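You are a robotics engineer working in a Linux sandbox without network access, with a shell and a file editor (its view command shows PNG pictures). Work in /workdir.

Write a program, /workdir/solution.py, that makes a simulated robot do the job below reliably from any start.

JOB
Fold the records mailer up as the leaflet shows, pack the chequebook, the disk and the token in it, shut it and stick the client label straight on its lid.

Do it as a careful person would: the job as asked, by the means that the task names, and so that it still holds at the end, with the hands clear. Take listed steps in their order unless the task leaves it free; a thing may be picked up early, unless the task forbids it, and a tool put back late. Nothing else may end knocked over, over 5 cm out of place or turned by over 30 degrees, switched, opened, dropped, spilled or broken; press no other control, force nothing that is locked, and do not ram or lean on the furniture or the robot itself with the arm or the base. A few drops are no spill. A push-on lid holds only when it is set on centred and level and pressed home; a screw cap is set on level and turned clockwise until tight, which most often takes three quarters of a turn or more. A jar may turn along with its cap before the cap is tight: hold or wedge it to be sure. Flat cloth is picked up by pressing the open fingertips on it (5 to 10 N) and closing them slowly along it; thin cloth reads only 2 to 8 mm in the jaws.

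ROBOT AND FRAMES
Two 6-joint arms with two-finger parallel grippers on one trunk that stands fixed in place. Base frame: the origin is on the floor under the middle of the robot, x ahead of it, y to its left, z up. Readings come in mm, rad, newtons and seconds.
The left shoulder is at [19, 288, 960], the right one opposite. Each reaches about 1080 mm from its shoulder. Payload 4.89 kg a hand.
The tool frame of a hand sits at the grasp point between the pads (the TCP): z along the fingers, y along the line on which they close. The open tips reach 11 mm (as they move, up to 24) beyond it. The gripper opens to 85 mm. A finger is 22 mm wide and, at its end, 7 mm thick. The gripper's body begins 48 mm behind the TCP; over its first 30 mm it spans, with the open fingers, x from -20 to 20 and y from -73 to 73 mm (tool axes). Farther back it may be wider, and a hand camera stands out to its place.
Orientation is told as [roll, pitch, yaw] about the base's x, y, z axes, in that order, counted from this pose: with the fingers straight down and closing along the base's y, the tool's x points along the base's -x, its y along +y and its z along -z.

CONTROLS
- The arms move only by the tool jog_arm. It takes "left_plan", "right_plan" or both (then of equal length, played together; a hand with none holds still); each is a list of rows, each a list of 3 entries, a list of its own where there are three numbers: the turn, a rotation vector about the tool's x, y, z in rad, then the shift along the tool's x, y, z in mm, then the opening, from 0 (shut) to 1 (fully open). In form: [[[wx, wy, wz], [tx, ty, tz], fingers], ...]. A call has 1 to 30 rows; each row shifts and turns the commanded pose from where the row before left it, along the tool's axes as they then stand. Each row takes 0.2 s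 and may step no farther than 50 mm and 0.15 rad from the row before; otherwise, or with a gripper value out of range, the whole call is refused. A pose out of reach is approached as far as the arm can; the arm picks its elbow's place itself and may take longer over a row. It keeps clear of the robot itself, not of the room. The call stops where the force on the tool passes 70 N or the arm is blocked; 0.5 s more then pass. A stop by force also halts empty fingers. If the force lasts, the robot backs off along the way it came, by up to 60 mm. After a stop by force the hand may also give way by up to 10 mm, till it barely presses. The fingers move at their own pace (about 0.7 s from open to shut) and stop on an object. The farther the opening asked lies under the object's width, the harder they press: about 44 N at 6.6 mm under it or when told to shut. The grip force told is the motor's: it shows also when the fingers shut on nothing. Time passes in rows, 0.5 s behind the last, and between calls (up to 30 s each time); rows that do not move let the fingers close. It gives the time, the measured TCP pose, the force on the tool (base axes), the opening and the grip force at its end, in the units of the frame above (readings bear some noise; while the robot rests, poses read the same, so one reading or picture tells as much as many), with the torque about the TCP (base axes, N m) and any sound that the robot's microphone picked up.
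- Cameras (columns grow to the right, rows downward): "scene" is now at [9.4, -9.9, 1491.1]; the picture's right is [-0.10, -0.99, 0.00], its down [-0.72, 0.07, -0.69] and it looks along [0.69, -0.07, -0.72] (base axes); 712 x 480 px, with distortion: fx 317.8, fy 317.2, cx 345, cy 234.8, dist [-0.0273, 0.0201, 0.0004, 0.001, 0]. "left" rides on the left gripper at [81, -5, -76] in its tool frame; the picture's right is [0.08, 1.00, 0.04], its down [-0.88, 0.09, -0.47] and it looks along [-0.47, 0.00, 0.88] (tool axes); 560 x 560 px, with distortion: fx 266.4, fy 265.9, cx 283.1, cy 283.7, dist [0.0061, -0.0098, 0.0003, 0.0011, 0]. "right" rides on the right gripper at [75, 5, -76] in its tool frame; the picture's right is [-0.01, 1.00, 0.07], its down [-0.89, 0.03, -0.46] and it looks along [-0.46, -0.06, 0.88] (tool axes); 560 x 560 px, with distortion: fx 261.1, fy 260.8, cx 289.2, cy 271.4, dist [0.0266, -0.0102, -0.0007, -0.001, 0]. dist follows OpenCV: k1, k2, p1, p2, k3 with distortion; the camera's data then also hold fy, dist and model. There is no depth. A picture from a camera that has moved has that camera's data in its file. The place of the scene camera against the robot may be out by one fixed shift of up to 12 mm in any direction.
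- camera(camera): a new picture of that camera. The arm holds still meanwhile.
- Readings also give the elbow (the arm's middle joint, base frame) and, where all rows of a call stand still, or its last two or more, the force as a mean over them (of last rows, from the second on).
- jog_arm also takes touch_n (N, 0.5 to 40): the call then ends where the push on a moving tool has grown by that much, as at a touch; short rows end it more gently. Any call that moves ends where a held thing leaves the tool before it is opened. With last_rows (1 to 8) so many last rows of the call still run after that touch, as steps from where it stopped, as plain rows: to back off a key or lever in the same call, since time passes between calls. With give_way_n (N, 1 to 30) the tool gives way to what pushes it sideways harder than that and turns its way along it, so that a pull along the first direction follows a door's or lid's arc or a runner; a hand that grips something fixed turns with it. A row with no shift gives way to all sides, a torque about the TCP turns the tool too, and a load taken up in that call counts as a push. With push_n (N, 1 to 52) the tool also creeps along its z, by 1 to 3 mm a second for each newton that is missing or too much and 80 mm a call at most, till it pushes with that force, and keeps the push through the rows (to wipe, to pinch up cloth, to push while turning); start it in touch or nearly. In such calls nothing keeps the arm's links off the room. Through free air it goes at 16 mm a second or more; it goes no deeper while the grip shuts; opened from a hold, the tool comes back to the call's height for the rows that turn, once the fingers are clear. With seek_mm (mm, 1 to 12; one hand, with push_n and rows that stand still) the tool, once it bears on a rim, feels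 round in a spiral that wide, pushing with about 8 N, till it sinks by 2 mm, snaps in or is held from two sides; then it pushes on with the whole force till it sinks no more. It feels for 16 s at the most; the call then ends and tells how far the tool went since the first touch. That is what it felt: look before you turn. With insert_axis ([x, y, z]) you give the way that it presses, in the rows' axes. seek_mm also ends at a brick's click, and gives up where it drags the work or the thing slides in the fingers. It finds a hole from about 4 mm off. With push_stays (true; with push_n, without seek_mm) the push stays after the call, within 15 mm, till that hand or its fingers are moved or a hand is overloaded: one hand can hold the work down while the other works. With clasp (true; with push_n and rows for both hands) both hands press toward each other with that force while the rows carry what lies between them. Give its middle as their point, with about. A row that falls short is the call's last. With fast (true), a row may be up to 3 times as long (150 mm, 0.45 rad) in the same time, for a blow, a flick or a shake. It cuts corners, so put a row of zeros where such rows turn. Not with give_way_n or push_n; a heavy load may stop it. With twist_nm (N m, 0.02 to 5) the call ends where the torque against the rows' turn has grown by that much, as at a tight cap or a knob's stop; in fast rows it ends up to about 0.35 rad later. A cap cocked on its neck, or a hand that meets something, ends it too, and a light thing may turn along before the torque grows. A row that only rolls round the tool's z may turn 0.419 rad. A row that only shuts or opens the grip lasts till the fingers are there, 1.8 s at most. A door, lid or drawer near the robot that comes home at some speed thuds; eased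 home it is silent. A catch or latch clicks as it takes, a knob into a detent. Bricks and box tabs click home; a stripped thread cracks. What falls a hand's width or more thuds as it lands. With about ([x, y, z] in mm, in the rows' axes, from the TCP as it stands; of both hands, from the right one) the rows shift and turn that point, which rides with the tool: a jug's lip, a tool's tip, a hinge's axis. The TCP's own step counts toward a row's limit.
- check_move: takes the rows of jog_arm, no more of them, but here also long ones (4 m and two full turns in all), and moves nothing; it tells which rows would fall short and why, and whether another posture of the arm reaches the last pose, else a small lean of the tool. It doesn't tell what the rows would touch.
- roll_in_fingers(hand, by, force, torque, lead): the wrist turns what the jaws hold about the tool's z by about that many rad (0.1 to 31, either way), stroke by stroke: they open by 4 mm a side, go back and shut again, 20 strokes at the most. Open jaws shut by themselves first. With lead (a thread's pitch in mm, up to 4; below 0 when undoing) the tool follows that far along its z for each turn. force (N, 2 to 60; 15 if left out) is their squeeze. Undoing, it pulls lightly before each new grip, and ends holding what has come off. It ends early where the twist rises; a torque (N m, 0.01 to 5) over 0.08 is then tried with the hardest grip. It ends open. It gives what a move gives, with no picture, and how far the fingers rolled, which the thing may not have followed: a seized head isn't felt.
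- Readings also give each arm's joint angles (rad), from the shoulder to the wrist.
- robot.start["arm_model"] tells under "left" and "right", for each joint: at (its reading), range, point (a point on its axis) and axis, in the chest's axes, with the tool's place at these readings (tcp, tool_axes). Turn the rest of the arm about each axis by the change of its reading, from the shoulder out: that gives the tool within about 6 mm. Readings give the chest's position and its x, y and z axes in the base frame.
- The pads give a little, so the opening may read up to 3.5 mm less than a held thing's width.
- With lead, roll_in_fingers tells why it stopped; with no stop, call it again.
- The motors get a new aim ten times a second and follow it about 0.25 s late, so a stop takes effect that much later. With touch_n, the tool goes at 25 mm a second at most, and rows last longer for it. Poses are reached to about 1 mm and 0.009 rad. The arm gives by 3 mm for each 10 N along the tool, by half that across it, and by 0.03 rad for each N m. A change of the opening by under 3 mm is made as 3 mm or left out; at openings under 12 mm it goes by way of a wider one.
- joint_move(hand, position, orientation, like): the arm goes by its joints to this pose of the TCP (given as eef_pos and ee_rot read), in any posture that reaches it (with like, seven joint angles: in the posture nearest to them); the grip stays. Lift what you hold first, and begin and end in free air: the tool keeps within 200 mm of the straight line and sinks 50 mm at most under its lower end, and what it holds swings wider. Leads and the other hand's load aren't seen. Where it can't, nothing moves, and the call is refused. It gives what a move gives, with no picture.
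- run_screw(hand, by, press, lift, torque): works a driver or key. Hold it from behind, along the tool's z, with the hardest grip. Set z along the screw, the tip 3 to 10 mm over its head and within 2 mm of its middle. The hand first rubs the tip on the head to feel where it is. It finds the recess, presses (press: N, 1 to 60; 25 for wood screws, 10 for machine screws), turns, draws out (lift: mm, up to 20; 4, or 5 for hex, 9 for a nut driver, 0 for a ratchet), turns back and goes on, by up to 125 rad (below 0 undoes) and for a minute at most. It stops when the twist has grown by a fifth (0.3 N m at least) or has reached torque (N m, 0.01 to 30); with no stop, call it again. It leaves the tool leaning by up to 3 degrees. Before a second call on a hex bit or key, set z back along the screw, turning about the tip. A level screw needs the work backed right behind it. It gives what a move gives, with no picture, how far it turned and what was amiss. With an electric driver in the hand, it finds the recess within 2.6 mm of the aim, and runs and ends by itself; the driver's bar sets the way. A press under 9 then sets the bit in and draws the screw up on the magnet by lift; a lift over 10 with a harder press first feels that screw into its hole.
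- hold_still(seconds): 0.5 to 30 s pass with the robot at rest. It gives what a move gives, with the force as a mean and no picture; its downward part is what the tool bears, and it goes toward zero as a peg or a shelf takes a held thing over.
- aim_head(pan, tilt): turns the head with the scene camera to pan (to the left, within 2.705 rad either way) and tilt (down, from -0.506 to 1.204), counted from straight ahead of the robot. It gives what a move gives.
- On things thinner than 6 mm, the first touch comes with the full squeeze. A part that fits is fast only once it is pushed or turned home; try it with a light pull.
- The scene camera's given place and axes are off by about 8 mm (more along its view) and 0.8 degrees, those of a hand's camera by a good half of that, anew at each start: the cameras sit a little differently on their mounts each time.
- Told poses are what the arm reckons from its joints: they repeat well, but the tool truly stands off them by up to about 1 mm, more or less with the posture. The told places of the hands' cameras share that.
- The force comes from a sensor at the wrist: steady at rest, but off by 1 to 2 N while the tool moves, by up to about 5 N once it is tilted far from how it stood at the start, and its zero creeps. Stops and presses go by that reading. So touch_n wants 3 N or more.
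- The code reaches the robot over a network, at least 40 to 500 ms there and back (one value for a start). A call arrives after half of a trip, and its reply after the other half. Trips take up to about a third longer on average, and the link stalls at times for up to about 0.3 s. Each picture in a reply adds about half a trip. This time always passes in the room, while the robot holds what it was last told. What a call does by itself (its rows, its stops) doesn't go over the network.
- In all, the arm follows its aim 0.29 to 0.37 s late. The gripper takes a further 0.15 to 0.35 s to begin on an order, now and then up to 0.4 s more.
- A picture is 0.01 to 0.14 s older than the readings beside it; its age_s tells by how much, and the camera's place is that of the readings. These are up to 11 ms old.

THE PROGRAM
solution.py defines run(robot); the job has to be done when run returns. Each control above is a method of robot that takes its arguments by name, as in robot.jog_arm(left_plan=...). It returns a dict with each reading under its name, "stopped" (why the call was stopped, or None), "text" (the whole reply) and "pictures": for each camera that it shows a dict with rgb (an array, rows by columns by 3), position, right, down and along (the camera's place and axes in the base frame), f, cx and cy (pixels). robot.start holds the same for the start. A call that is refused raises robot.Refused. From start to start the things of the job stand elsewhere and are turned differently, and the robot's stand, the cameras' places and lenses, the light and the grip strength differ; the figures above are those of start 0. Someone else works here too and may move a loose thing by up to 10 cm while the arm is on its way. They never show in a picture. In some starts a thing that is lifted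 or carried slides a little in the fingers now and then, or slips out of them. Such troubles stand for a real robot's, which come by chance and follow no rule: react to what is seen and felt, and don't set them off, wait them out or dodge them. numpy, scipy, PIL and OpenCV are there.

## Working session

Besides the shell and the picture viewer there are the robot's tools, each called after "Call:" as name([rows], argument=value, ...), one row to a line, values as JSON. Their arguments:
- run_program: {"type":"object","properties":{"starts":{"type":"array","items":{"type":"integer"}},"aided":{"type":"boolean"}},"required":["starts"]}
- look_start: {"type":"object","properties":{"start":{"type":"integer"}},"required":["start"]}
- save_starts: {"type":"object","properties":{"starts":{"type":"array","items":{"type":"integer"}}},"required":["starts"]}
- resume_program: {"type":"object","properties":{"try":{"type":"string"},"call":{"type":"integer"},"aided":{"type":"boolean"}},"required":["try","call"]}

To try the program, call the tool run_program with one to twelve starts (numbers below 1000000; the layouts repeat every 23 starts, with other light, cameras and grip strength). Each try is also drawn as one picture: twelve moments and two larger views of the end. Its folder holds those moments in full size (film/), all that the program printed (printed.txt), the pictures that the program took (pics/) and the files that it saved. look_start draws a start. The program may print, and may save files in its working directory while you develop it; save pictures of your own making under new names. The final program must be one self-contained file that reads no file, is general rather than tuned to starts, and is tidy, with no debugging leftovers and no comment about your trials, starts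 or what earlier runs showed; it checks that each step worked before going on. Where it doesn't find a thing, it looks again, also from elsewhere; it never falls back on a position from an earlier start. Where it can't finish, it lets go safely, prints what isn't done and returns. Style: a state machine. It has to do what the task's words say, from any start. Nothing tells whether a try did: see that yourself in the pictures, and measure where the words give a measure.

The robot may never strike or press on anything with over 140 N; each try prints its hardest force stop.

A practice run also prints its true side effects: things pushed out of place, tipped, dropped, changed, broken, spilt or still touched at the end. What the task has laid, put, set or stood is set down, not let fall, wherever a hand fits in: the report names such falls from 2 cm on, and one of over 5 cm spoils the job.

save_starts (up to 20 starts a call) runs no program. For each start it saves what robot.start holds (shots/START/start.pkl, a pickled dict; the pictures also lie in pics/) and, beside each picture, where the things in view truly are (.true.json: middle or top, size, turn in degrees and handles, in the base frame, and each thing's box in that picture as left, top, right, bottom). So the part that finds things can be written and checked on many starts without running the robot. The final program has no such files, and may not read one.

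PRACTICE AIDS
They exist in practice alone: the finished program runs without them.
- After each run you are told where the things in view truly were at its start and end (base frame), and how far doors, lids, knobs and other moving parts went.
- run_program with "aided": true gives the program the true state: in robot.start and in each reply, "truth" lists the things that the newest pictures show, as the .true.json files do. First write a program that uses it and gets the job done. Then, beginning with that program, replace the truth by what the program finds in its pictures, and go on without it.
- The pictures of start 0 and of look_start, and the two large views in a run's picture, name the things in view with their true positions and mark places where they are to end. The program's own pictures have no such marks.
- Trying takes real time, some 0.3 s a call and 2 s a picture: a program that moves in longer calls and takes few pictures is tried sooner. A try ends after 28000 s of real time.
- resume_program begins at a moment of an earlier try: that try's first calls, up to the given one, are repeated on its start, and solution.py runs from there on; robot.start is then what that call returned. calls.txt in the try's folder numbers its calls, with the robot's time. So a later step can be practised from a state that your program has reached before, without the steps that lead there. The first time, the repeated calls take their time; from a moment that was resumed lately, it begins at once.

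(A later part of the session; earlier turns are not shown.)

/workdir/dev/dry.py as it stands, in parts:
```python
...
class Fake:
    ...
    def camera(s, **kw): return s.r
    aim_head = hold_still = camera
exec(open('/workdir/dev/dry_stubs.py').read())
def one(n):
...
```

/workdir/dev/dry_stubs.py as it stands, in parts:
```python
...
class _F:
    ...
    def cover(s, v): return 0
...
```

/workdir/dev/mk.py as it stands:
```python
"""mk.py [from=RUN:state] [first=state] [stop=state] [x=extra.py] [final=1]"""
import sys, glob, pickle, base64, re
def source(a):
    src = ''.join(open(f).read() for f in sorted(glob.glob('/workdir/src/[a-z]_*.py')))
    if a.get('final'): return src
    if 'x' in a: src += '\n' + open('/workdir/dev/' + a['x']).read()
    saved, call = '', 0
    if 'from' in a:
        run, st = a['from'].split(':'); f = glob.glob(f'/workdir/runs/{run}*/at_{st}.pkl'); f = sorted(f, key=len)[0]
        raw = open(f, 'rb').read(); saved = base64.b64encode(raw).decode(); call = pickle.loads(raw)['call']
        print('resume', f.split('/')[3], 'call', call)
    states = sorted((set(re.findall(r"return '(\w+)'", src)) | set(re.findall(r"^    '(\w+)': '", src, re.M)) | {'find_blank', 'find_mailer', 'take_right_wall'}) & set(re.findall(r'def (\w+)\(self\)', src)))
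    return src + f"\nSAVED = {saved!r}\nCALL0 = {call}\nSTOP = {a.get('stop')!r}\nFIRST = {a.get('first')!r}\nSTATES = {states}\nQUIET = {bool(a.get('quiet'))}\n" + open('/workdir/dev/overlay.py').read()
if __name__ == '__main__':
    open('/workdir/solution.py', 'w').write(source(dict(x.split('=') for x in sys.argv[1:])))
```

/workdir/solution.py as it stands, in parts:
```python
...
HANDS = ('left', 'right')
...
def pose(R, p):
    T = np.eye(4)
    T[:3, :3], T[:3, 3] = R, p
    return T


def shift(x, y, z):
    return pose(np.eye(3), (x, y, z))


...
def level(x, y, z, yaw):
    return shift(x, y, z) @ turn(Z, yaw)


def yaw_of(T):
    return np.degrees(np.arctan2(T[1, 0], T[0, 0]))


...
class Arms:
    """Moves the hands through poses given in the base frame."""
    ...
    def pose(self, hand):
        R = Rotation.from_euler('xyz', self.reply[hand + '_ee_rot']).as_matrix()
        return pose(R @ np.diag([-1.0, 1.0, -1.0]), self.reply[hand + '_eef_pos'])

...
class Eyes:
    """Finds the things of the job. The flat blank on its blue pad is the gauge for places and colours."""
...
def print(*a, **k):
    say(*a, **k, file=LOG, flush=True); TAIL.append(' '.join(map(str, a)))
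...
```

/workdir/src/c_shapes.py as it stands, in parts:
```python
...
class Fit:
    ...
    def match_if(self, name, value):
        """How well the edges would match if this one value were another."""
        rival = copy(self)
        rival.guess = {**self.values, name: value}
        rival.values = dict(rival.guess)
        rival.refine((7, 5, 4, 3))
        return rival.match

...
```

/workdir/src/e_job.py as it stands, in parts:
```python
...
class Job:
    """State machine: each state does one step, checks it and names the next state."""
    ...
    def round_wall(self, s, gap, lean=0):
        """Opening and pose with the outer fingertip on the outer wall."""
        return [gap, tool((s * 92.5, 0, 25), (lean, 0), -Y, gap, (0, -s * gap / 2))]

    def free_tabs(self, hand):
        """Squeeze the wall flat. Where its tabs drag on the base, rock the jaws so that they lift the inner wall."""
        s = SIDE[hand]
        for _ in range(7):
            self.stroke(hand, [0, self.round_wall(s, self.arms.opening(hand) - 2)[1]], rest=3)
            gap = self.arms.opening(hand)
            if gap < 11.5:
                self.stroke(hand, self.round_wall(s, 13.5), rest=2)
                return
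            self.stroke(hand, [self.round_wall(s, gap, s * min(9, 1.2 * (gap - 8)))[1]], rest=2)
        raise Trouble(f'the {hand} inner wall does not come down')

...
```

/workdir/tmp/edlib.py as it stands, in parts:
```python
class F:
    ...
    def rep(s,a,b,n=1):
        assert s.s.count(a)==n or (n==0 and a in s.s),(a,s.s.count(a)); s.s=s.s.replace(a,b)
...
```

```bash
cd /workdir; awk '/== square_walls/{n++} n>=1' runs/074_start96/log.txt | grep -v 'press_tab:1[257]\|press_tab:20\|square_wa:18' | cut -c1-150 | head -110
```

```text
== square_walls call 138 t=284
139 square_wa:11 L -91,47,93 F0,0,0 g38.4 
140 square_wa:12 L -91,47,38 F0,0,0 g38.4 
141 pinch:1 L -91,47,36 F0,-2,0 g2.7 B=64 LBe=83 
142 square_wa:14 R 35,-59,30 F0,-1,13 g2.7 M(-1,0,0 y0 t0) F=90 
143 square_wa:15 R 36,-59,30 F0,0,1 g24.8 M(1,3,0 y1 t0) F=84 LBe=82 
154 square_wa:22 L -90,31,26 F0,0,4 g3.2 M(3,4,1 y3 t0) 
157 EYE mailer match 0.51 moved 5.0 5.1 y4.2 err -2.1 -0.6 0.9 y-0.8 F=87 B=91 Lid=-14 LFe=89 LBe=88 RFe=88 RBe=88
== roll_right_wall call 157 t=309
158 raise_fla:4 L -96,32,28 F1,1,4 g3.2 M(-2,-2,14 y-1 t8) LO=8 
159 raise_fla:6 R 254,-1,3 F-1,0,8 g0.0 
160 raise_fla:6 R 255,-0,8 F0,0,2 g0.0 
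161 raise_fla:7 R 222,-0,18 F0,0,2 g0.0 M(-3,-2,14 y-1 t8) 
162 raise_fla:8 L -93,32,26 F-2,-3,10 g3.2 M(-2,-1,1 y-1 t1) LO=1 RO=10 RT=5.4 RI=4.8 
165 EYE mailer match 0.70 moved 1.5 -1.1 y-0.1 err -3.6 0.5 0.9 y-0.7 F=86 B=93 Lid=-19 LFe=88 LBe=87 RFe=88 RBe=89 RO=9 RT=7 RI=3
166 raise_fla:14 R 112,-1,104 F2,0,2 g79.6 M(-4,1,1 y-1 t1) RFe=89 RO=86 RT=10.9 RI=10.5 
167 raise_fla:16 R 65,-1,51 F2,1,5 g80.1 M(-4,1,0 y-1 t0) RO=90 RT=45.1 RI=46.4 
168 roll_over:13 R 85,-1,25 F-4,-1,0 g14.5 M(-3,1,1 y-1 t1) RFe=90 RBe=90 RT=53.4 RI=122.9 
169 roll_over:13 R 85,-1,25 F-3,-1,0 g13.9 RT=54.1 RI=122.4 
170 free_tabs:4 R 85,-1,24 F-6,0,0 g9.2 M(-3,1,1 y-1 t0) RT=57.0 
171 free_tabs:7 R 86,-1,25 F-2,0,0 g13.6 M(-3,1,1 y-1 t1) RI=120.7 
== lock_right_wall call 171 t=340
172 lock_righ:1 L -94,34,27 F1,-1,4 g3.2 
173 lock_righ:2 L -94,33,27 F0,-1,0 g24.8 M(0,0,1 y-1 t0) LBe=75 RT=54.2 RI=119.6 
174 press_tab:6 L 9,-60,106 F1,-1,1 g0.0 M(0,0,1 y0 t0) B=91 Lid=-17 RW=-2 
175 press_tab:6 L 10,-60,108 F1,-1,1 g0.0 
176 press_tab:7 L 88,-45,88 F1,-1,1 g0.0 
177 press_tab:9 L 88,-45,77 F1,0,2 g0.0 M(0,0,0 y0 t0) B=84 RT=53.8 RI=120.0 left hand): the force on the tool changed 
208 press_tab:21 R 88,0,25 F2,1,0 g9.5 M(0,-2,0 y1 t0) RT=60.5 RI=119.1 
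209 press_tab:22 L 89,-45,109 F2,-1,1 g0.0 M(0,-2,0 y0 t0) 
210 press_tab:23 L 10,-60,109 F2,-1,1 g0.0 M(-1,-1,0 y0 t0) 
211 hold_base:1 L -30,-10,10 F1,0,1 g0.0 
212 hold_base:2 L -30,-10,4 F-6,-8,33 g0.0 
213 hold_base:2 L -30,-10,4 F1,-2,32 g0.0 
214 press_tab:26 R 87,0,32 F1,0,1 g70.0 RBe=89 RO=87 RT=44.4 RI=98.0 
lock_right_wall: the tabs of the right wall have not clicked home
215 free_hand:9 R 87,-0,92 F0,0,0 g70.0 B=77 RFe=88 RBe=85 RO=52 RT=34.6 RI=73.6 
216 stand_by:3 R 154,-89,292 F0,0,1 g84.8 
217 free_hand:9 L -32,-13,8 F1,0,1 g0.0 
218 free_hand:9 L -48,-10,62 F1,0,1 g0.0 
219 stand_by:3 L -183,-58,293 F1,0,1 g84.8 
== find_mailer call 219 t=418
222 EYE mailer match 0.86 moved 0.4 -2.3 y0.2 err -1.0 0.9 -0.1 y0.1 F=83 B=77 Lid=-19 LFe=88 LBe=81 RFe=88 RBe=88 RO=50 RT=46 RI=63
== fold_left_ears call 222 t=418
223 fold_ears:3 R 36,-61,31 F0,0,1 g29.9 M(-1,1,0 y0 t0) RI=74.5 
224 pinch:1 R 35,-61,31 F0,1,1 g2.7 RI=73.8 
225 fold_ears:5 R 35,-64,31 F1,-1,8 g2.7 M(-1,0,0 y0 t0) F=80 B=75 
226 fold_ears:8 L -167,122,24 F2,0,1 g0.0 M(-2,0,0 y0 t0) 
227 fold_ears:9 L -50,52,20 F1,-2,2 g0.0 M(-1,1,0 y0 t0) B=61 LFe=100 LBe=166 
228 fold_ears:10 L -166,8,30 F2,-1,1 g0.0 M(-2,0,0 y0 t0) LFe=89 LBe=91 RO=50 
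229 fold_ears:8 L -165,-122,24 F2,0,2 g0.0 
230 fold_ears:9 L -49,-51,35 F1,1,2 g0.0 LFe=172 RI=73.3 
231 fold_ears:10 L -165,-8,30 F2,0,1 g0.0 M(-1,0,0 y0 t0) LFe=96 
232 stand_by:3 L -185,-55,291 F1,0,1 g85.2 
235 EYE mailer match 0.60 moved -0.6 -0.0 y0.0 err -0.4 -0.1 -0.1 y0.0 F=77 B=61 Lid=-19 LFe=89 LBe=91 RFe=88 RBe=86 RO=39 RT=44 RI=63
== square_walls call 235 t=448
236 square_wa:11 L -91,48,94 F1,0,1 g38.1 M(0,0,0 y0 t0) 
237 square_wa:12 L -91,49,40 F0,0,1 g38.1 
238 pinch:1 L -91,48,38 F2,-2,1 g2.7 LBe=83 
239 square_wa:14 R 36,-59,31 F0,-4,17 g2.7 F=90 
240 square_wa:15 R 36,-58,31 F0,0,1 g24.8 M(1,3,1 y1 t1) F=84 
251 square_wa:22 L -91,31,28 F-1,-4,6 g3.2 M(4,5,0 y4 t0) B=90 
254 EYE mailer match 0.46 moved 6.0 5.9 y4.9 err -2.6 -0.8 0.9 y-0.9 F=87 B=89 Lid=-17 LFe=89 LBe=88 RFe=88 RBe=88 RO=28 RT=45 RI=61
== roll_right_wall call 254 t=472
255 raise_cre:6 R 195,-1,3 F-1,0,7 g0.0 M(-3,0,1 y-1 t0) 
256 raise_cre:6 R 194,-0,8 F0,0,2 g0.0 
257 raise_cre:7 R 117,-0,55 F1,0,2 g0.0 M(-3,0,1 y-1 t1) RBe=88 RO=68 
258 raise_cre:8 R 91,0,85 F1,0,3 g80.1 M(-3,0,1 y-1 t0) RO=61 
259 roll_over:13 R 78,1,27 F-22,6,0 g51.2 M(8,-2,0 y0 t0) RFe=89 LBe=75 RO=88 RT=-2.9 RI=138.6 
260 roll_over:13 R 79,1,26 F-21,5,0 g50.8 M(8,-2,1 y0 t0) RBe=90 RT=-5.1 RI=142.2 
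261 free_tabs:4 R 69,0,25 F3,1,1 g51.2 M(-3,-1,0 y-1 t0) LBe=79 RT=-8.3 RI=145.8 
262 free_tabs:9 R 67,0,28 F-5,1,0 g51.7 M(-2,-1,1 y-1 t0) RT=-9.3 RI=141.0 
263 free_tabs:4 R 68,0,25 F3,3,0 g50.3 M(-2,-1,0 y-1 t0) RO=90 RT=-16.9 RI=152.9 
264 free_tabs:9 R 66,1,28 F-5,1,0 g51.2 M(-2,-1,1 y-1 t1) RO=88 RT=-12.8 RI=144.3 
265 free_tabs:4 R 69,1,25 F2,3,0 g50.3 M(-2,0,0 y-1 t0) RO=90 RT=-16.4 RI=152.6 
266 free_tabs:9 R 67,1,28 F-4,4,1 g51.2 M(-2,-1,1 y-1 t0) RO=88 RT=-12.5 RI=144.3 
267 free_tabs:4 R 69,0,24 F5,1,0 g49.6 M(-3,-1,0 y-1 t0) RO=90 RT=-12.9 RI=151.1 
268 free_tabs:9 R 67,1,27 F-5,3,0 g50.3 M(-2,-1,1 y-1 t1) RO=89 RI=145.7 
269 free_tabs:4 R 69,1,24 F2,1,0 g48.8 M(-3,0,0 y-1 t0) RO=90 RT=-10.6 RI=150.0 
270 free_tabs:9 R 68,1,26 F-5,4,-1 g49.6 M(-1,-1,1 y-1 t1) RO=89 RT=-11.0 RI=145.2 
271 free_tabs:4 R 70,1,23 F3,1,0 g47.9 M(-3,0,1 y-1 t1) RO=90 RT=-7.9 RI=148.9 
272 free_tabs:9 R 68,0,25 F-5,3,-2 g48.5 M(-1,-1,2 y-1 t1) RT=-10.9 RI=146.7 
273 free_tabs:4 R 69,1,23 F2,1,0 g46.8 M(-3,0,2 y-1 t1) RT=-5.0 RI=147.6 
274 free_tabs:9 R 69,0,24 F-6,3,-4 g46.8 M(-1,-2,2 y-1 t1) RT=-7.1 RI=145.2 
roll_right_wall: the right inner wall does not come down
275 free_hand:7 R 69,1,32 F-2,2,0 g65.3 M(-1,0,1 y-1 t1) RO=83 RT=6.7 RI=117.7 
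276 free_hand:9 R 78,0,89 F-4,4,-17 g67.2 M(8,-3,29 y-2 t11) RFe=88 LO=2 LT=4.4 RO=66 RT=0.4 RI=105.3 
277 free_hand:9 R 79,1,92 F-3,5,-17 g67.2 M(9,-2,31 y-2 t12) LBe=78 
278 stand_by:3 R 140,-106,294 F0,0,1 g85.2 M(7,10,3 y4 t2) B=92 Lid=-15 LBe=73 LT=0.3 LI=0.6  heard: thud
279 stand_by:3 R 140,-104,292 F0,0,1 g85.2 M(7,11,3 y4 t2) 
280 free_hand:7 L -92,32,36 F0,-1,0 g58.0 M(7,11,0 y4 t0) B=77 
281 free_hand:9 L -98,12,86 F0,0,0 g58.0 
282 free_hand:9 L -97,12,92 F-1,0,0 g58.0 
283 stand_by:3 L -196,-44,292 F1,0,1 g84.8 RT=-2.4 RI=82.0 
== find_mailer call 283 t=537
286 EYE mailer match 0.82 moved 7.7 9.8 y4.6 err -0.4 0.9 -0.1 y-0.4 F=81 B=78 Lid=-18 LFe=89 LBe=80 RFe=88 RBe=85 RO=45 RT=32 RI=53
287 find_mail:8 R 35,-64,30 F0,0,1 g30.4 M(0,1,0 y0 t0) RO=49 
288 pinch:1 R 35,-64,29 F0,1,1 g2.7 M(0,0,0 y0 t0) F=81 RBe=88 
289 find_mail:11 R 35,-64,29 F1,0,1 g2.7 M(1,0,0 y0 t0) B=74 LO=1 
290 find_mail:12 R 35,-64,30 F0,0,1 g24.8 
291 stand_by:3 R 170,-67,292 F0,0,1 g85.2 
294 EYE mailer match 0.83 moved 1.4 -1.4 y-0.1 err -0.4 1.2 -0.1 y0.4 F=79 B=74 Lid=-18 LFe=88 LBe=78 RFe=87 RBe=84 RO=45 RT=35 RI=51
== fold_left_ears call 294 t=550
295 fold_ears:3 R 35,-62,31 F0,0,2 g29.6 M(0,1,0 y0 t0) 
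296 pinch:1 R 35,-62,30 F0,0,2 g2.7 M(-1,0,0 y0 t0) F=85 
297 fold_ears:5 R 35,-65,30 F-1,-4,13 g2.7 M(-1,-1,0 y0 t0) F=80 B=73 
298 fold_ears:8 L -164,123,24 F2,0,2 g0.0 
299 fold_ears:9 L -49,51,21 F1,-1,1 g0.0 M(-1,-1,0 y-1 t0) B=62 LFe=100 LBe=167 
300 fold_ears:10 L -164,9,30 F2,0,1 g0.0 M(-1,-1,0 y0 t0) LFe=96 LBe=94 
301 fold_ears:8 L -166,-122,24 F2,0,2 g0.0 
```

```bash
cd /workdir && grep -h 'free_tabs\|roll_over\|raise_cre' runs/074_start109/log.txt runs/074_start35/log.txt | cut -c1-110; awk '/== clear_space/,/== feel_height/' runs/074_start109/log.txt | head -24 | cut -c1-140
```

```text
186 roll_over:13 R 86,-1,26 F1,1,2 g13.7 RT=69.0 RI=105.4 
187 roll_over:13 R 86,-1,26 F0,1,2 g13.7 
188 free_tabs:4 R 88,-0,25 F3,1,0 g9.2 RI=110.8 
189 free_tabs:7 R 86,-0,25 F1,-1,0 g14.0 RT=67.0 RI=107.4 
271 raise_cre:6 R 194,-2,4 F-1,-2,12 g0.0 M(0,1,0 y0 t0) LBe=81 
272 raise_cre:6 R 195,-0,5 F0,0,-1 g0.0 
273 raise_cre:7 R 117,0,52 F1,0,-1 g0.0 RBe=87 RO=71 
274 raise_cre:8 R 90,0,82 F1,0,-1 g80.3 M(0,0,0 y-1 t0) RBe=89 RO=63 
275 roll_over:13 R 85,-0,21 F2,-1,-1 g14.0 M(-1,0,0 y-1 t0) RFe=90 RO=90 RT=60.4 RI=113.7 
276 roll_over:13 R 85,-0,21 F0,0,-1 g14.0 RT=60.9 
277 free_tabs:4 R 87,0,21 F4,-1,-1 g9.2 RI=118.6 
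278 free_tabs:7 R 85,1,21 F0,-1,-1 g13.7 RT=60.3 RI=114.3 
302 roll_over:13 L -82,0,26 F9,0,4 g24.4 LFe=90 LT=99.6 LI=60.7 
303 roll_over:13 L -82,0,26 F9,0,3 g24.4 
304 free_tabs:4 L -82,0,26 F-5,-1,7 g24.1 LT=99.0 LI=61.8 
305 free_tabs:9 L -83,0,27 F-9,-1,6 g20.0 M(0,0,0 y0 t0) LO=89 LT=87.2 LI=78.6 
306 free_tabs:4 L -83,0,27 F-3,-2,6 g20.4 LI=79.0 
307 free_tabs:9 L -85,0,28 F-8,-3,8 g16.0 LT=73.1 LI=98.4 
308 free_tabs:4 L -85,0,27 F-2,-1,7 g15.6 LT=74.5 LI=97.2 
309 free_tabs:9 L -87,-0,27 F-2,-3,7 g13.7 LT=67.5 LI=112.5 
310 free_tabs:4 L -88,-0,26 F-4,-3,7 g9.2 M(0,-1,0 y0 t0) LO=90 LT=76.7 LI=103.5 
311 free_tabs:7 L -86,-0,23 F-1,-1,0 g13.7 LT=77.9 LI=101.4 
166 roll_over:13 R 85,-0,25 F1,0,2 g14.0 M(0,-1,0 y-1 t0) RT=48.5 RI=124.8 
167 roll_over:13 R 85,-0,25 F1,-1,2 g13.7 RT=50.2 RI=123.6 
168 free_tabs:4 R 87,0,25 F3,-3,0 g9.2 M(0,0,0 y-1 t0) RT=56.1 
169 free_tabs:7 R 85,0,26 F0,-1,2 g14.0 RT=51.5 RI=122.1 
253 raise_cre:6 R 194,-1,5 F4,0,1 g0.0 M(0,0,0 y0 t0) 
254 raise_cre:6 R 195,1,9 F4,1,0 g0.0 M(0,1,0 y0 t0) 
255 raise_cre:7 R 118,1,55 F4,1,-1 g0.0 M(0,0,1 y0 t0) RBe=88 RO=71 
256 raise_cre:8 R 91,1,86 F5,1,0 g80.3 M(0,0,0 y-1 t0) RO=64 RI=71.6 
257 roll_over:13 R 84,1,25 F-1,0,0 g14.8 M(-1,0,0 y-1 t0) RFe=90 RBe=90 RO=90 RT=49.6 RI=123.4 
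258 roll_over:13 R 85,1,25 F-1,0,1 g14.8 M(-1,-1,0 y-1 t0) 
259 free_tabs:4 R 87,1,25 F2,0,0 g9.2 RT=55.8 
260 free_tabs:7 R 85,1,25 F-1,-1,1 g13.7 RT=53.9 RI=120.1 
284 roll_over:13 L -81,1,30 F7,1,7 g22.4 M(0,-1,2 y-1 t1) LFe=90 LO=89 LT=97.6 LI=64.7 
285 roll_over:13 L -81,1,30 F6,0,7 g22.0 LT=96.6 LI=66.1 
286 free_tabs:4 L -82,1,30 F-6,-3,10 g22.0 M(0,-1,1 y-1 t1) LT=95.1 LI=68.0 
287 free_tabs:9 L -84,1,28 F-7,0,6 g16.0 M(1,-1,0 y-1 t0) LT=76.3 LI=95.1 
288 free_tabs:4 L -87,1,29 F-5,-4,11 g9.2 LT=69.9 LI=110.1 
289 free_tabs:7 L -86,-0,25 F0,0,0 g14.0 LT=78.8 LI=100.5 
== clear_space call 16 t=29
17 stand_cle:3 L -588,359,303 F0,0,0 g85.2 M(0,-1,1 y0 t0) 
18 view:4 R -383,90,304 F0,0,0 g85.2 
19 EYE item disk True c0.69 m1.00 w49 pad -340 -18 -2.0 y134 err -1.7 1.0 4.0 y-1.3
19 EYE item token True c0.68 m0.95 w42 pad -305 171 -2.0 y66 err -1.7 -1.2 3.0 y0.6
19 EYE item chequebook True c0.53 m1.00 w54 pad -219 83 -2.0 y10 err 0.7 -1.7 3.0 y-0.0
20 pick:5 R -203,190,50 F0,0,0 g74.4 
21 EYE item chequebook True c0.54 m1.00 w54 pad -282 89 -2.0 y10 err -0.7 -1.9 3.0 y-0.1
22 pick:5 R -265,201,49 F0,0,0 g74.4 
23 EYE item chequebook True c0.53 m1.00 w54 pad -282 89 -2.0 y10 err -0.3 -1.9 3.0 y-0.1
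24 pick:13 R -264,200,27 F0,0,0 g74.4 
25 pick:14 R -264,201,17 F1,-1,1 g74.4 right hand): the force on the tool changed
26 view:4 R -266,201,261 F0,0,0 g85.2 
27 EYE item chequebook True c0.55 m1.00 w52 pad -283 90 -2.0 y10 err 0.9 -2.2 3.0 y-0.3
27 EYE item disk True c0.63 m1.00 w50 pad -340 -19 -2.0 y133 err -1.4 0.1 4.0 y-0.3
27 EYE item token True c0.75 m1.00 w41 pad -305 170 -2.0 y67 err -0.7 -1.4 3.0 y-0.7
28 make_room:12 R -329,195,28 F0,0,0 g19.6 
29 make_room:13 R -329,195,4 F1,0,0 g19.6 
30 make_room:14 R -303,197,4 F0,0,0 g20.0 
clear_space: the fingers had no room beside the chequebook
31 free_hand:7 R -303,197,13 F0,0,0 g74.8 
32 free_hand:9 R -303,198,73 F0,0,-1 g74.8 
33 stand_by:3 R -180,-95,292 F1,0,1 g85.2 
34 stand_by:3 L -400,164,293 F-1,0,1 g85.2 
```

```bash
cd /workdir && cat > tmp/ed.py <<'E'
from edlib import *
with F('src/e_job.py') as f:
    f.rep('''"""Squeeze the wall flat. Where its tabs drag on the base, rock the jaws so that they lift the inner wall."""''',
          '''"""Squeeze the wall flat. Rock the jaws up where its tabs drag on the base, and down where its end props them open."""''')
    f.rep("s * min(9, 1.2 * (gap - 8))", "s * np.interp(gap, (8, 15, 31, 35), (0, 9, 9, -16))")
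with F('dev/dry_stubs.py') as f:
    pass
E
PYTHONPATH=tmp python3 tmp/ed.py; cat dev/dry_stubs.py | head -30
grep -h -A1 'raise_fla:16\|roll_over:[0-9]* . -\?6[45],' runs/0[5-7]*/log.txt | grep -o 'g80.*[RL]T=[0-9.]*' | grep -o '[0-9.]*$' | sort -n | tr '\n' ' '
cat > tmp/x_rock.py <<'E'

def run(robot):
    job = Job.__new__(Job); arms = job.arms = Arms.__new__(Arms); job.eyes = Eyes(robot)
    class R:
        Refused = robot.Refused
        def jog_arm(s, **k):
            r = robot.jog_arm(**k); h = [h for h in HANDS if h + '_plan' in k][0]
            print(h[0], r[h + '_finger_gap'], [t.get('now') for n in ('right wall top', 'right inner wall') for t in r.get('truth', []) if t['name'][15:] == n], end='; '); return r
    job.robot = arms.robot = R()
    arms.reply = robot.hold_still(seconds=0.5); arms.gap = dict(left=0, right=13.5); arms.aim = {h: arms.pose(h) for h in HANDS}
    arms.pressing, arms.carrying, arms.clicks, arms.last_moved = set(), set(), 0, 'left'
    m, = [t for t in robot.camera(camera='scene')['truth'] if t['name'] == 'records mailer']
    T = arms.pose('right'); job.box = level(*m['centre'][:2], 729, yaw_of(T) + 90) @ shift(-8, 2, 0); print(yaw_of(job.box), m['yaw'])
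    arms.aim['right'] = job.box @ job.round_wall(1, 13.5)[1]
    job.free_tabs('right')
E
cat src/[a-z]_*.py tmp/x_rock.py > solution.py
```

```text
require = lambda *a: None
def _fb(s):
    s.pad = s.robot.r.pad; T = truth(s.robot.start); s.job = sys._getframe(1).f_locals['self']
    s.it = {n: dict(zip('xyz', T[n]['centre']), z=s.pad[2, 3] - 2, yaw=T[n]['yaw'], **dict(zip(('length', 'width', 'height'), T[n]['size']))) for n in ITEMS}
    return flat_truth(s.robot.start)
Eyes.find_blank = _fb
_edge = Eyes.desk_edge
Eyes.desk_edge = lambda s, shot: _edge(s, Shot('scene', s.robot.start['pictures']['scene'], np.zeros(6))) + 10
Eyes.shot = lambda s, c: None
Eyes.calibrate = lambda s, shots, b, d: flat_truth(s.robot.start)
class _F:
    def __init__(s, v): s.values = v
    def cover(s, v): return 0
Eyes.mailer = lambda s, box, folds, *a: _F({**folds, **values_of(box)})
Eyes.item = lambda s, shot, name, plane, size: s.job.items.get(name, s.it[name]) if size[0] == size[1] else dict(s.it[name], **values_of(plane))
Eyes.dispenser = lambda s: s.pad @ shift(246, 43, 70)
Eyes.label = lambda s, shots, o, near, *a, **k: near
def _feel(s, hand, depth, force=0, step=0):
    f = sys._getframe(1); z = s.tips(hand)[2] - s.robot.r.z
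    d = {'pick': z, 'set_down': z, 'feel_height': z, 'put_in': z - f.f_locals.get('floor', 0)}.get(f.f_code.co_name, 6)
    s.nudge(hand, -d * Z); return True
Arms.feel_down = _feel
Arms.clicks = property(lambda s: 2, lambda s, v: None)
_pp = Job.parking_place
def parking_place(self, hand, name):
    r = _pp(self, hand, name)
    if os.environ.get('P'): sys.stderr.write('%d,%d ' % tuple((inv(self.eyes.pad) @ place_of(r))[:2, 3].round()) + '| ' * (name == 'token'))
    return r
Job.parking_place = parking_place
15.6 15.9 16.6 17.0 17.7 18.1 23.4 45.1 47.9 54.9 58.8 60.9 66.0 66.5 66.6 66.7 66.7 66.7 66.8 66.8 66.8 66.9 67.0 67.2 67.9 68.6 68.6 68.7 69.3 69.5 69.6 70.3 70.3 71.1 73.7 74.3 74.6 74.8 74.9 75.1 75.2 75.3 75.4 75.4 75.4 75.4 75.4 75.6 75.6 75.6 75.7 75.7 75.7 75.7 75.8 75.8 75.9 75.9 76.0 76.1 76.1 76.2 76.3 76.3 76.3 76.4 76.5 76.6 76.7 76.7 76.8 76.8 76.9 76.9 76.9 76.9 77.0 77.2 77.2 77.2 77.5 77.8 77.8 77.9 78.1 78.1 78.3 78.8 
```

Call:
resume_program(try="074_start96", call=260, aided=true)

```text
start 96: the program ran to its end; ended at 510 s after 10 calls; force stops 0; side effects: records left back ear is still touched; records right side is still touched; records right inner is still touched; picture: runs/075_start96/film.png
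truly, at the start (base frame, mm): records mailer middle [724.0, -493.0, 731.0], turned -66.0 degrees; chequebook middle [618.0, -160.0, 737.0], turned 179.0 degrees; records mailer inside top [728.0, -492.0, 732.0], turned -66.0 degrees; disk middle [524.0, -163.0, 737.0], turned -65.0 degrees; token middle [750.0, -129.0, 737.0], turned -161.0 degrees; client label middle [983.0, -598.0, 800.0], turned -52.0 degrees; records mailer left inner wall middle [644.0, -310.0, 731.0], turned to -0.0 degrees (shut 90.0, open 0.0); records mailer front wall middle [639.0, -531.0, 731.0], turned to 0.0 degrees (shut 90.0, open 0.0); records mailer right front ear middle [685.0, -635.0, 731.0], turned to -0.0 degrees (shut 90.0, open 0.0); records mailer left front ear middle [594.0, -426.0, 731.0], turned to -0.0 degrees (shut 90.0, open 0.0); records mailer left wall top middle [659.0, -344.0, 731.0], turned to -0.0 degrees (shut 90.0, open 0.0); records mailer left outer wall middle [674.0, -378.0, 731.0], turned to 0.0 degrees (shut 90.0, open 0.0)
truly, at the end (base frame, mm): records mailer middle [627.0, -278.0, 733.0], turned -87.0 degrees; chequebook middle [331.0, -161.0, 733.0], turned -142.0 degrees; records mailer inside top [631.0, -278.0, 734.0], turned -87.0 degrees; disk middle [415.0, -95.0, 734.0], turned -141.0 degrees; token middle [484.0, -41.0, 733.0], turned -142.0 degrees; client label middle [983.0, -598.0, 800.0], turned -51.0 degrees; records mailer right inner wall middle [632.0, -359.0, 774.0], turned to 124.2 degrees (shut 90.0, open 0.0); records mailer right outer wall middle [632.0, -368.0, 769.0], turned to 90.4 degrees (shut 90.0, open 0.0); records mailer left back ear middle [656.0, -184.0, 764.0], turned to 78.6 degrees (shut 90.0,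 open 0.0); records mailer right wall top middle [633.0, -365.0, 805.0], turned to 49.2 degrees (shut 90.0, open 0.0); records mailer right back ear middle [665.0, -363.0, 767.0], turned to 90.1 degrees (shut 90.0, open 0.0); records mailer right front ear middle [598.0, -367.0, 769.0], turned to 90.0 degrees (shut 90.0, open 0.0); records mailer left front ear middle [589.0, -195.0, 767.0], turned to 95.3 degrees (shut 90.0, open 0.0); records mailer left outer wall middle [621.0, -153.0, 732.0], turned to 1.0 degrees (shut 90.0, open 0.0); records mailer left wall top middle [619.0, -115.0, 732.0], turned to -0.0 degrees (shut 90.0, open 0.0); records mailer left lid wing middle [698.0, -167.0, 855.0], turned to 0.3 degrees (shut 90.0, open 0.0)
truly, parts that move: records mailer left inner wall turns from 90 (shut) to 0 (open) degrees: -0 at the start, -0 to -0 on the way, -0 at the end; records mailer front wall turns from 90 (shut) to 0 (open) degrees: 0 at the start, 0 to 160.9 on the way, 83.7 at the end; records mailer right front ear turns from 90 (shut) to 0 (open) degrees: -0 at the start, -74.1 to 169.1 on the way, 90 at the end; records mailer left front ear turns from 90 (shut) to 0 (open) degrees: -0 at the start, -74.1 to 172 on the way, 95.3 at the end; records mailer left wall top turns from 90 (shut) to 0 (open) degrees: -0 at the start, -0 to -0 on the way, -0 at the end; records mailer left outer wall turns from 90 (shut) to 0 (open) degrees: 0 at the start, 0 to 8.1 on the way, 1 at the end; records mailer back wall turns from 90 (shut) to 0 (open) degrees: -0 at the start, -0.5 to 158.1 on the way, 90.1 at the end; records mailer left back ear turns from 90 (shut) to 0 (open) degrees: 0 at the start, -62.9 to 165.6 on the way, 78.6 at the end
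-85.41633763895342 -86.0
r 50.8 [-8.2, 145.8]; r 50.3 [13.0, 139.9]; r 50.3 [-8.2, 147.1]; r 47.9 [18.4, 137.5]; r 17.7 [36.5, 132.8]; r 10.4 [53.5, 125.2]; r 9.2 [57.1, 122.4]; r 14.5 [49.1, 124.2];
```

```bash
cd /workdir && cp -r src tmp/src_075 && python3 dev/mk.py final=1 && python3 dev/lint.py; wc -l solution.py src/*.py; cat dev/dry_stubs.py | head -80
```

```text
undefined {'trouble'}
unused []
lines 1531 longest 139
  1531 solution.py
   107 src/a_geom.py
   117 src/b_arms.py
   285 src/c_shapes.py
   174 src/d_eyes.py
   848 src/e_job.py
  3062 total
require = lambda *a: None
def _fb(s):
    s.pad = s.robot.r.pad; T = truth(s.robot.start); s.job = sys._getframe(1).f_locals['self']
    s.it = {n: dict(zip('xyz', T[n]['centre']), z=s.pad[2, 3] - 2, yaw=T[n]['yaw'], **dict(zip(('length', 'width', 'height'), T[n]['size']))) for n in ITEMS}
    return flat_truth(s.robot.start)
Eyes.find_blank = _fb
_edge = Eyes.desk_edge
Eyes.desk_edge = lambda s, shot: _edge(s, Shot('scene', s.robot.start['pictures']['scene'], np.zeros(6))) + 10
Eyes.shot = lambda s, c: None
Eyes.calibrate = lambda s, shots, b, d: flat_truth(s.robot.start)
class _F:
    def __init__(s, v): s.values = v
    def cover(s, v): return 0
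Eyes.mailer = lambda s, box, folds, *a: _F({**folds, **values_of(box)})
Eyes.item = lambda s, shot, name, plane, size: s.job.items.get(name, s.it[name]) if size[0] == size[1] else dict(s.it[name], **values_of(plane))
Eyes.dispenser = lambda s: s.pad @ shift(246, 43, 70)
Eyes.label = lambda s, shots, o, near, *a, **k: near
def _feel(s, hand, depth, force=0, step=0):
    f = sys._getframe(1); z = s.tips(hand)[2] - s.robot.r.z
    d = {'pick': z, 'set_down': z, 'feel_height': z, 'put_in': z - f.f_locals.get('floor', 0)}.get(f.f_code.co_name, 6)
    s.nudge(hand, -d * Z); return True
Arms.feel_down = _feel
Arms.clicks = property(lambda s: 2, lambda s, v: None)
_pp = Job.parking_place
def parking_place(self, hand, name):
    r = _pp(self, hand, name)
    if os.environ.get('P'): sys.stderr.write('%d,%d ' % tuple((inv(self.eyes.pad) @ place_of(r))[:2, 3].round()) + '| ' * (name == 'token'))
    return r
Job.parking_place = parking_place
```

```bash
cd /workdir && python3 - <<'E'
s=open('dev/dry_stubs.py').read()
s=s.replace("    def cover(s, v): return 0\n","    def cover(s, v): return 0\n    match = 1\n    def match_if(s, *a, **k): return 0\n")
open('dev/dry_stubs.py','w').write(s)
E
cat dev/dry.py; timeout 500 python3 dev/dry.py 2>&1 | tail -40
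```

```text
"""Dry run on kinematics alone: reach, joint limits, wrist height, arm-to-arm distance."""
import sys, json, pickle, io, contextlib
sys.path.insert(0, '/workdir/dev'); import mk
import os; os.makedirs('/tmp/dry', exist_ok=True); os.chdir('/tmp/dry'); exec(mk.source({'quiet': 1, **({'x': os.environ['X']} if 'X' in os.environ else {})})); Rot = Rotation
exec(open('/workdir/dev/kin.py').read())
def segd(A, B):
    a = np.concatenate([np.linspace(p, q, 8) for p, q in zip(A, A[1:])]); b = np.concatenate([np.linspace(p, q, 8) for p, q in zip(B, B[1:])])
    return np.linalg.norm(a[:, None] - b, axis=2).min()
class Fake:
    Refused = KeyError
    def __init__(s, n):
        s.start = pickle.load(open(f'/workdir/shots/{n}/start.pkl', 'rb')); d = {}
        for c in ('scene', 'left', 'right'):
            for t in json.load(open(f'/workdir/shots/{n}/pics/000_{c}.true.json'))['things']: d[t['name']] = t
        s.start['truth'] = list(d.values()); s.r = dict(s.start, stopped=None); s.z = d['records mailer']['foot_top_z'][0]
        L = d['client label']; s.pad = level(*L['centre'][:2], s.z, L['yaw']) @ shift(-246, -43, 0)
        s.k = {h: Kin(s.start['arm_model'][h], s.start['chest position']) for h in HANDS}
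        s.q = {h: np.array(s.start[h + '_joint angles'])[Kin.IDX] for h in HANDS}
        s.T = {h: Arms(s).pose(h) for h in HANDS}; s.worst = {}
    def note(s, key, v):
        f = sys._getframe(); names = []
        while f:
            if isinstance(f.f_locals.get('self'), Job) and f.f_code.co_name not in ('stroke', 'run', 'over', 'reach'): names.append(f'{f.f_code.co_name}:{f.f_lineno - f.f_code.co_firstlineno}')
            f = f.f_back
        k = (key, '<'.join(names[:2])); s.worst[k] = min(v, s.worst.get(k, 1e9))
    def chain(s, h):
        F, pts, axs = s.k[h].fk(s.q[h]); return [pts[2], pts[3], pts[4], apply(F, (0, 0, -242)), apply(F, (0, 0, -110))]
    def leaflet(s, h):
        F, pts, axs = s.k[h].fk(s.q[h]); w3 = apply(F, (0, 0, -242))
        w2 = pts[4] + axs[4] * ((pts[3] - pts[4]) @ axs[4]); w1 = pts[3]
        caps = [(pts[2], w1), (w1 + unit(w1 - w2) * 20, w2), (w2 + unit(w2 - w3) * 20, w3), (apply(F, (0, 0, -262)), apply(F, (0, 0, -90))), (apply(F, (60, 0, -85)), apply(F, (0, 0, -85)))]
        P = apply(inv(s.pad), np.concatenate([np.linspace(a, b, 12) for a, b in caps]))
        u = unit([0, 145, 280]); Q = P - (0, 275, 0); t = np.clip(Q @ u, 0, 315)
        return np.linalg.norm(Q - t[:, None] * u - np.clip(Q[:, :1], -220, 200) * X, axis=1).min() - 42
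    def jog_arm(s, **kw):
        for h in HANDS:
            for w, t, g in kw.get(h + '_plan', []):
                assert np.linalg.norm(w) <= 0.15 and np.linalg.norm(t) <= 50 and 0 <= g <= 1
                s.T[h] = s.T[h] @ pose(Rot.from_rotvec(w).as_matrix(), t); s.r[h + '_finger_gap'] = g * 85
                if np.linalg.norm(t) + np.linalg.norm(w) == 0: continue
                q, ok = s.k[h].ik(s.T[h], s.q[h], 25); jump = np.abs(q - s.q[h]).max(); s.q[h] = q
                if not ok: s.note('IKFAIL ' + h, -round(apart(s.k[h].fk(q)[0], s.T[h])[0]))
                if apart(s.k[h].fk(q)[0], s.T[h])[0] > 10: raise Trouble('ik')
                elif q[2] < 0.5: s.note('stretch ' + h, round(q[2], 2))
                m = np.minimum(q - s.k[h].rng[:, 0], s.k[h].rng[:, 1] - q); m[2] = 2.86 - q[2]
                if m.min() < 0.2: s.note(f'limit{m.argmin()} ' + h, round(m.min(), 2))
                if jump > 0.45: s.note('jump ' + h, -round(jump, 2))
                c = s.chain(h); low = min(p[2] for p in c[:4]) - s.z
                if low < 100: s.note('low ' + h, round(low))
                lf = s.leaflet(h)
                if lf < 35: s.note('leaflet ' + h, round(lf))
                d = segd(c, s.chain(OTHER[h]))
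                if d < 150: s.note('near', round(d))
            s.r[h + '_eef_pos'] = s.T[h][:3, 3].tolist(); s.r[h + '_ee_rot'] = Rot.from_matrix(s.T[h][:3, :3] @ np.diag([-1., 1, -1])).as_euler('xyz').tolist()
        return dict(s.r, stopped=None)
    def camera(s, **kw): return s.r
    aim_head = hold_still = camera
exec(open('/workdir/dev/dry_stubs.py').read())
def one(n):
    f = Fake(n)
    with contextlib.redirect_stdout(io.StringIO()) as o: run(f)
    if o.getvalue().count('\n') > 1: say(n, o.getvalue().split('\n')[1][:80], end='; ')
    return f.worst
if __name__ == '__main__':
    from multiprocessing import Pool
    ns = [int(a) for a in sys.argv[1:]] or range(23); res = {}
    for n, w in zip(ns, Pool(2).map(one, ns)):
        for k, v in w.items(): res.setdefault(k, []).append((v, n))
    say()
    for k, v in list(res.items())[:25]: say(*k, len(v), 'starts; worst', ' '.join(f'{a}@{n}' for a, n in sorted(v)[:3]))

near press_tabs_home:7<lock_right_wall:3 23 starts; worst 123@22 127@7 131@0
near press_tabs_home:9<lock_right_wall:3 23 starts; worst 128@22 131@0 131@1
near press_tabs_home:12<lock_right_wall:3 23 starts; worst 129@22 132@0 132@1
near press_tabs_home:15<lock_right_wall:3 23 starts; worst 132@0 132@1 132@2
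near press_tabs_home:17<lock_right_wall:3 23 starts; worst 134@0 134@1 134@2
near press_tabs_home:21<lock_right_wall:3 23 starts; worst 134@0 134@1 134@2
near press_tabs_home:22<lock_right_wall:3 23 starts; worst 123@22 127@7 132@0
near press_tabs_home:7<lock_left_wall:2 23 starts; worst 131@0 131@1 131@2
near press_tabs_home:9<lock_left_wall:2 23 starts; worst 131@0 131@1 131@2
near press_tabs_home:12<lock_left_wall:2 23 starts; worst 132@0 132@1 132@2
near press_tabs_home:15<lock_left_wall:2 23 starts; worst 132@0 132@1 132@2
near press_tabs_home:17<lock_left_wall:2 23 starts; worst 134@0 134@1 134@2
near press_tabs_home:21<lock_left_wall:2 23 starts; worst 134@0 134@1 134@2
near press_tabs_home:22<lock_left_wall:2 23 starts; worst 132@0 132@1 132@2
stretch left square_walls:11 1 starts; worst 0.48@1
stretch left fold_wing:10<fold_wings:4 2 starts; worst 0.42@1 0.42@16
stretch left fold_wing:11<fold_wings:4 2 starts; worst 0.44@1 0.45@16
stretch left fold_wing:17<fold_wings:4 2 starts; worst 0.42@1 0.42@16
limit2 right stand_by:3<stick_label:15 3 starts; worst 0.14@21 0.16@7 0.19@4
limit2 right clear_space:8 2 starts; worst 0.14@22 0.15@7
limit2 right set_down:1<clear_space:9 2 starts; worst 0.14@22 0.15@7
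limit2 right pick:5<clear_space:7 2 starts; worst 0.16@22 0.18@7
near hold_base:1<raise_back_wall:3 3 starts; worst 131@22 133@7 148@21
leaflet left fold_ears:8<fold_left_ears:1 2 starts; worst 25@7 25@22
leaflet left fold_ears:9<fold_left_ears:1 2 starts; worst 25@7 25@22
```

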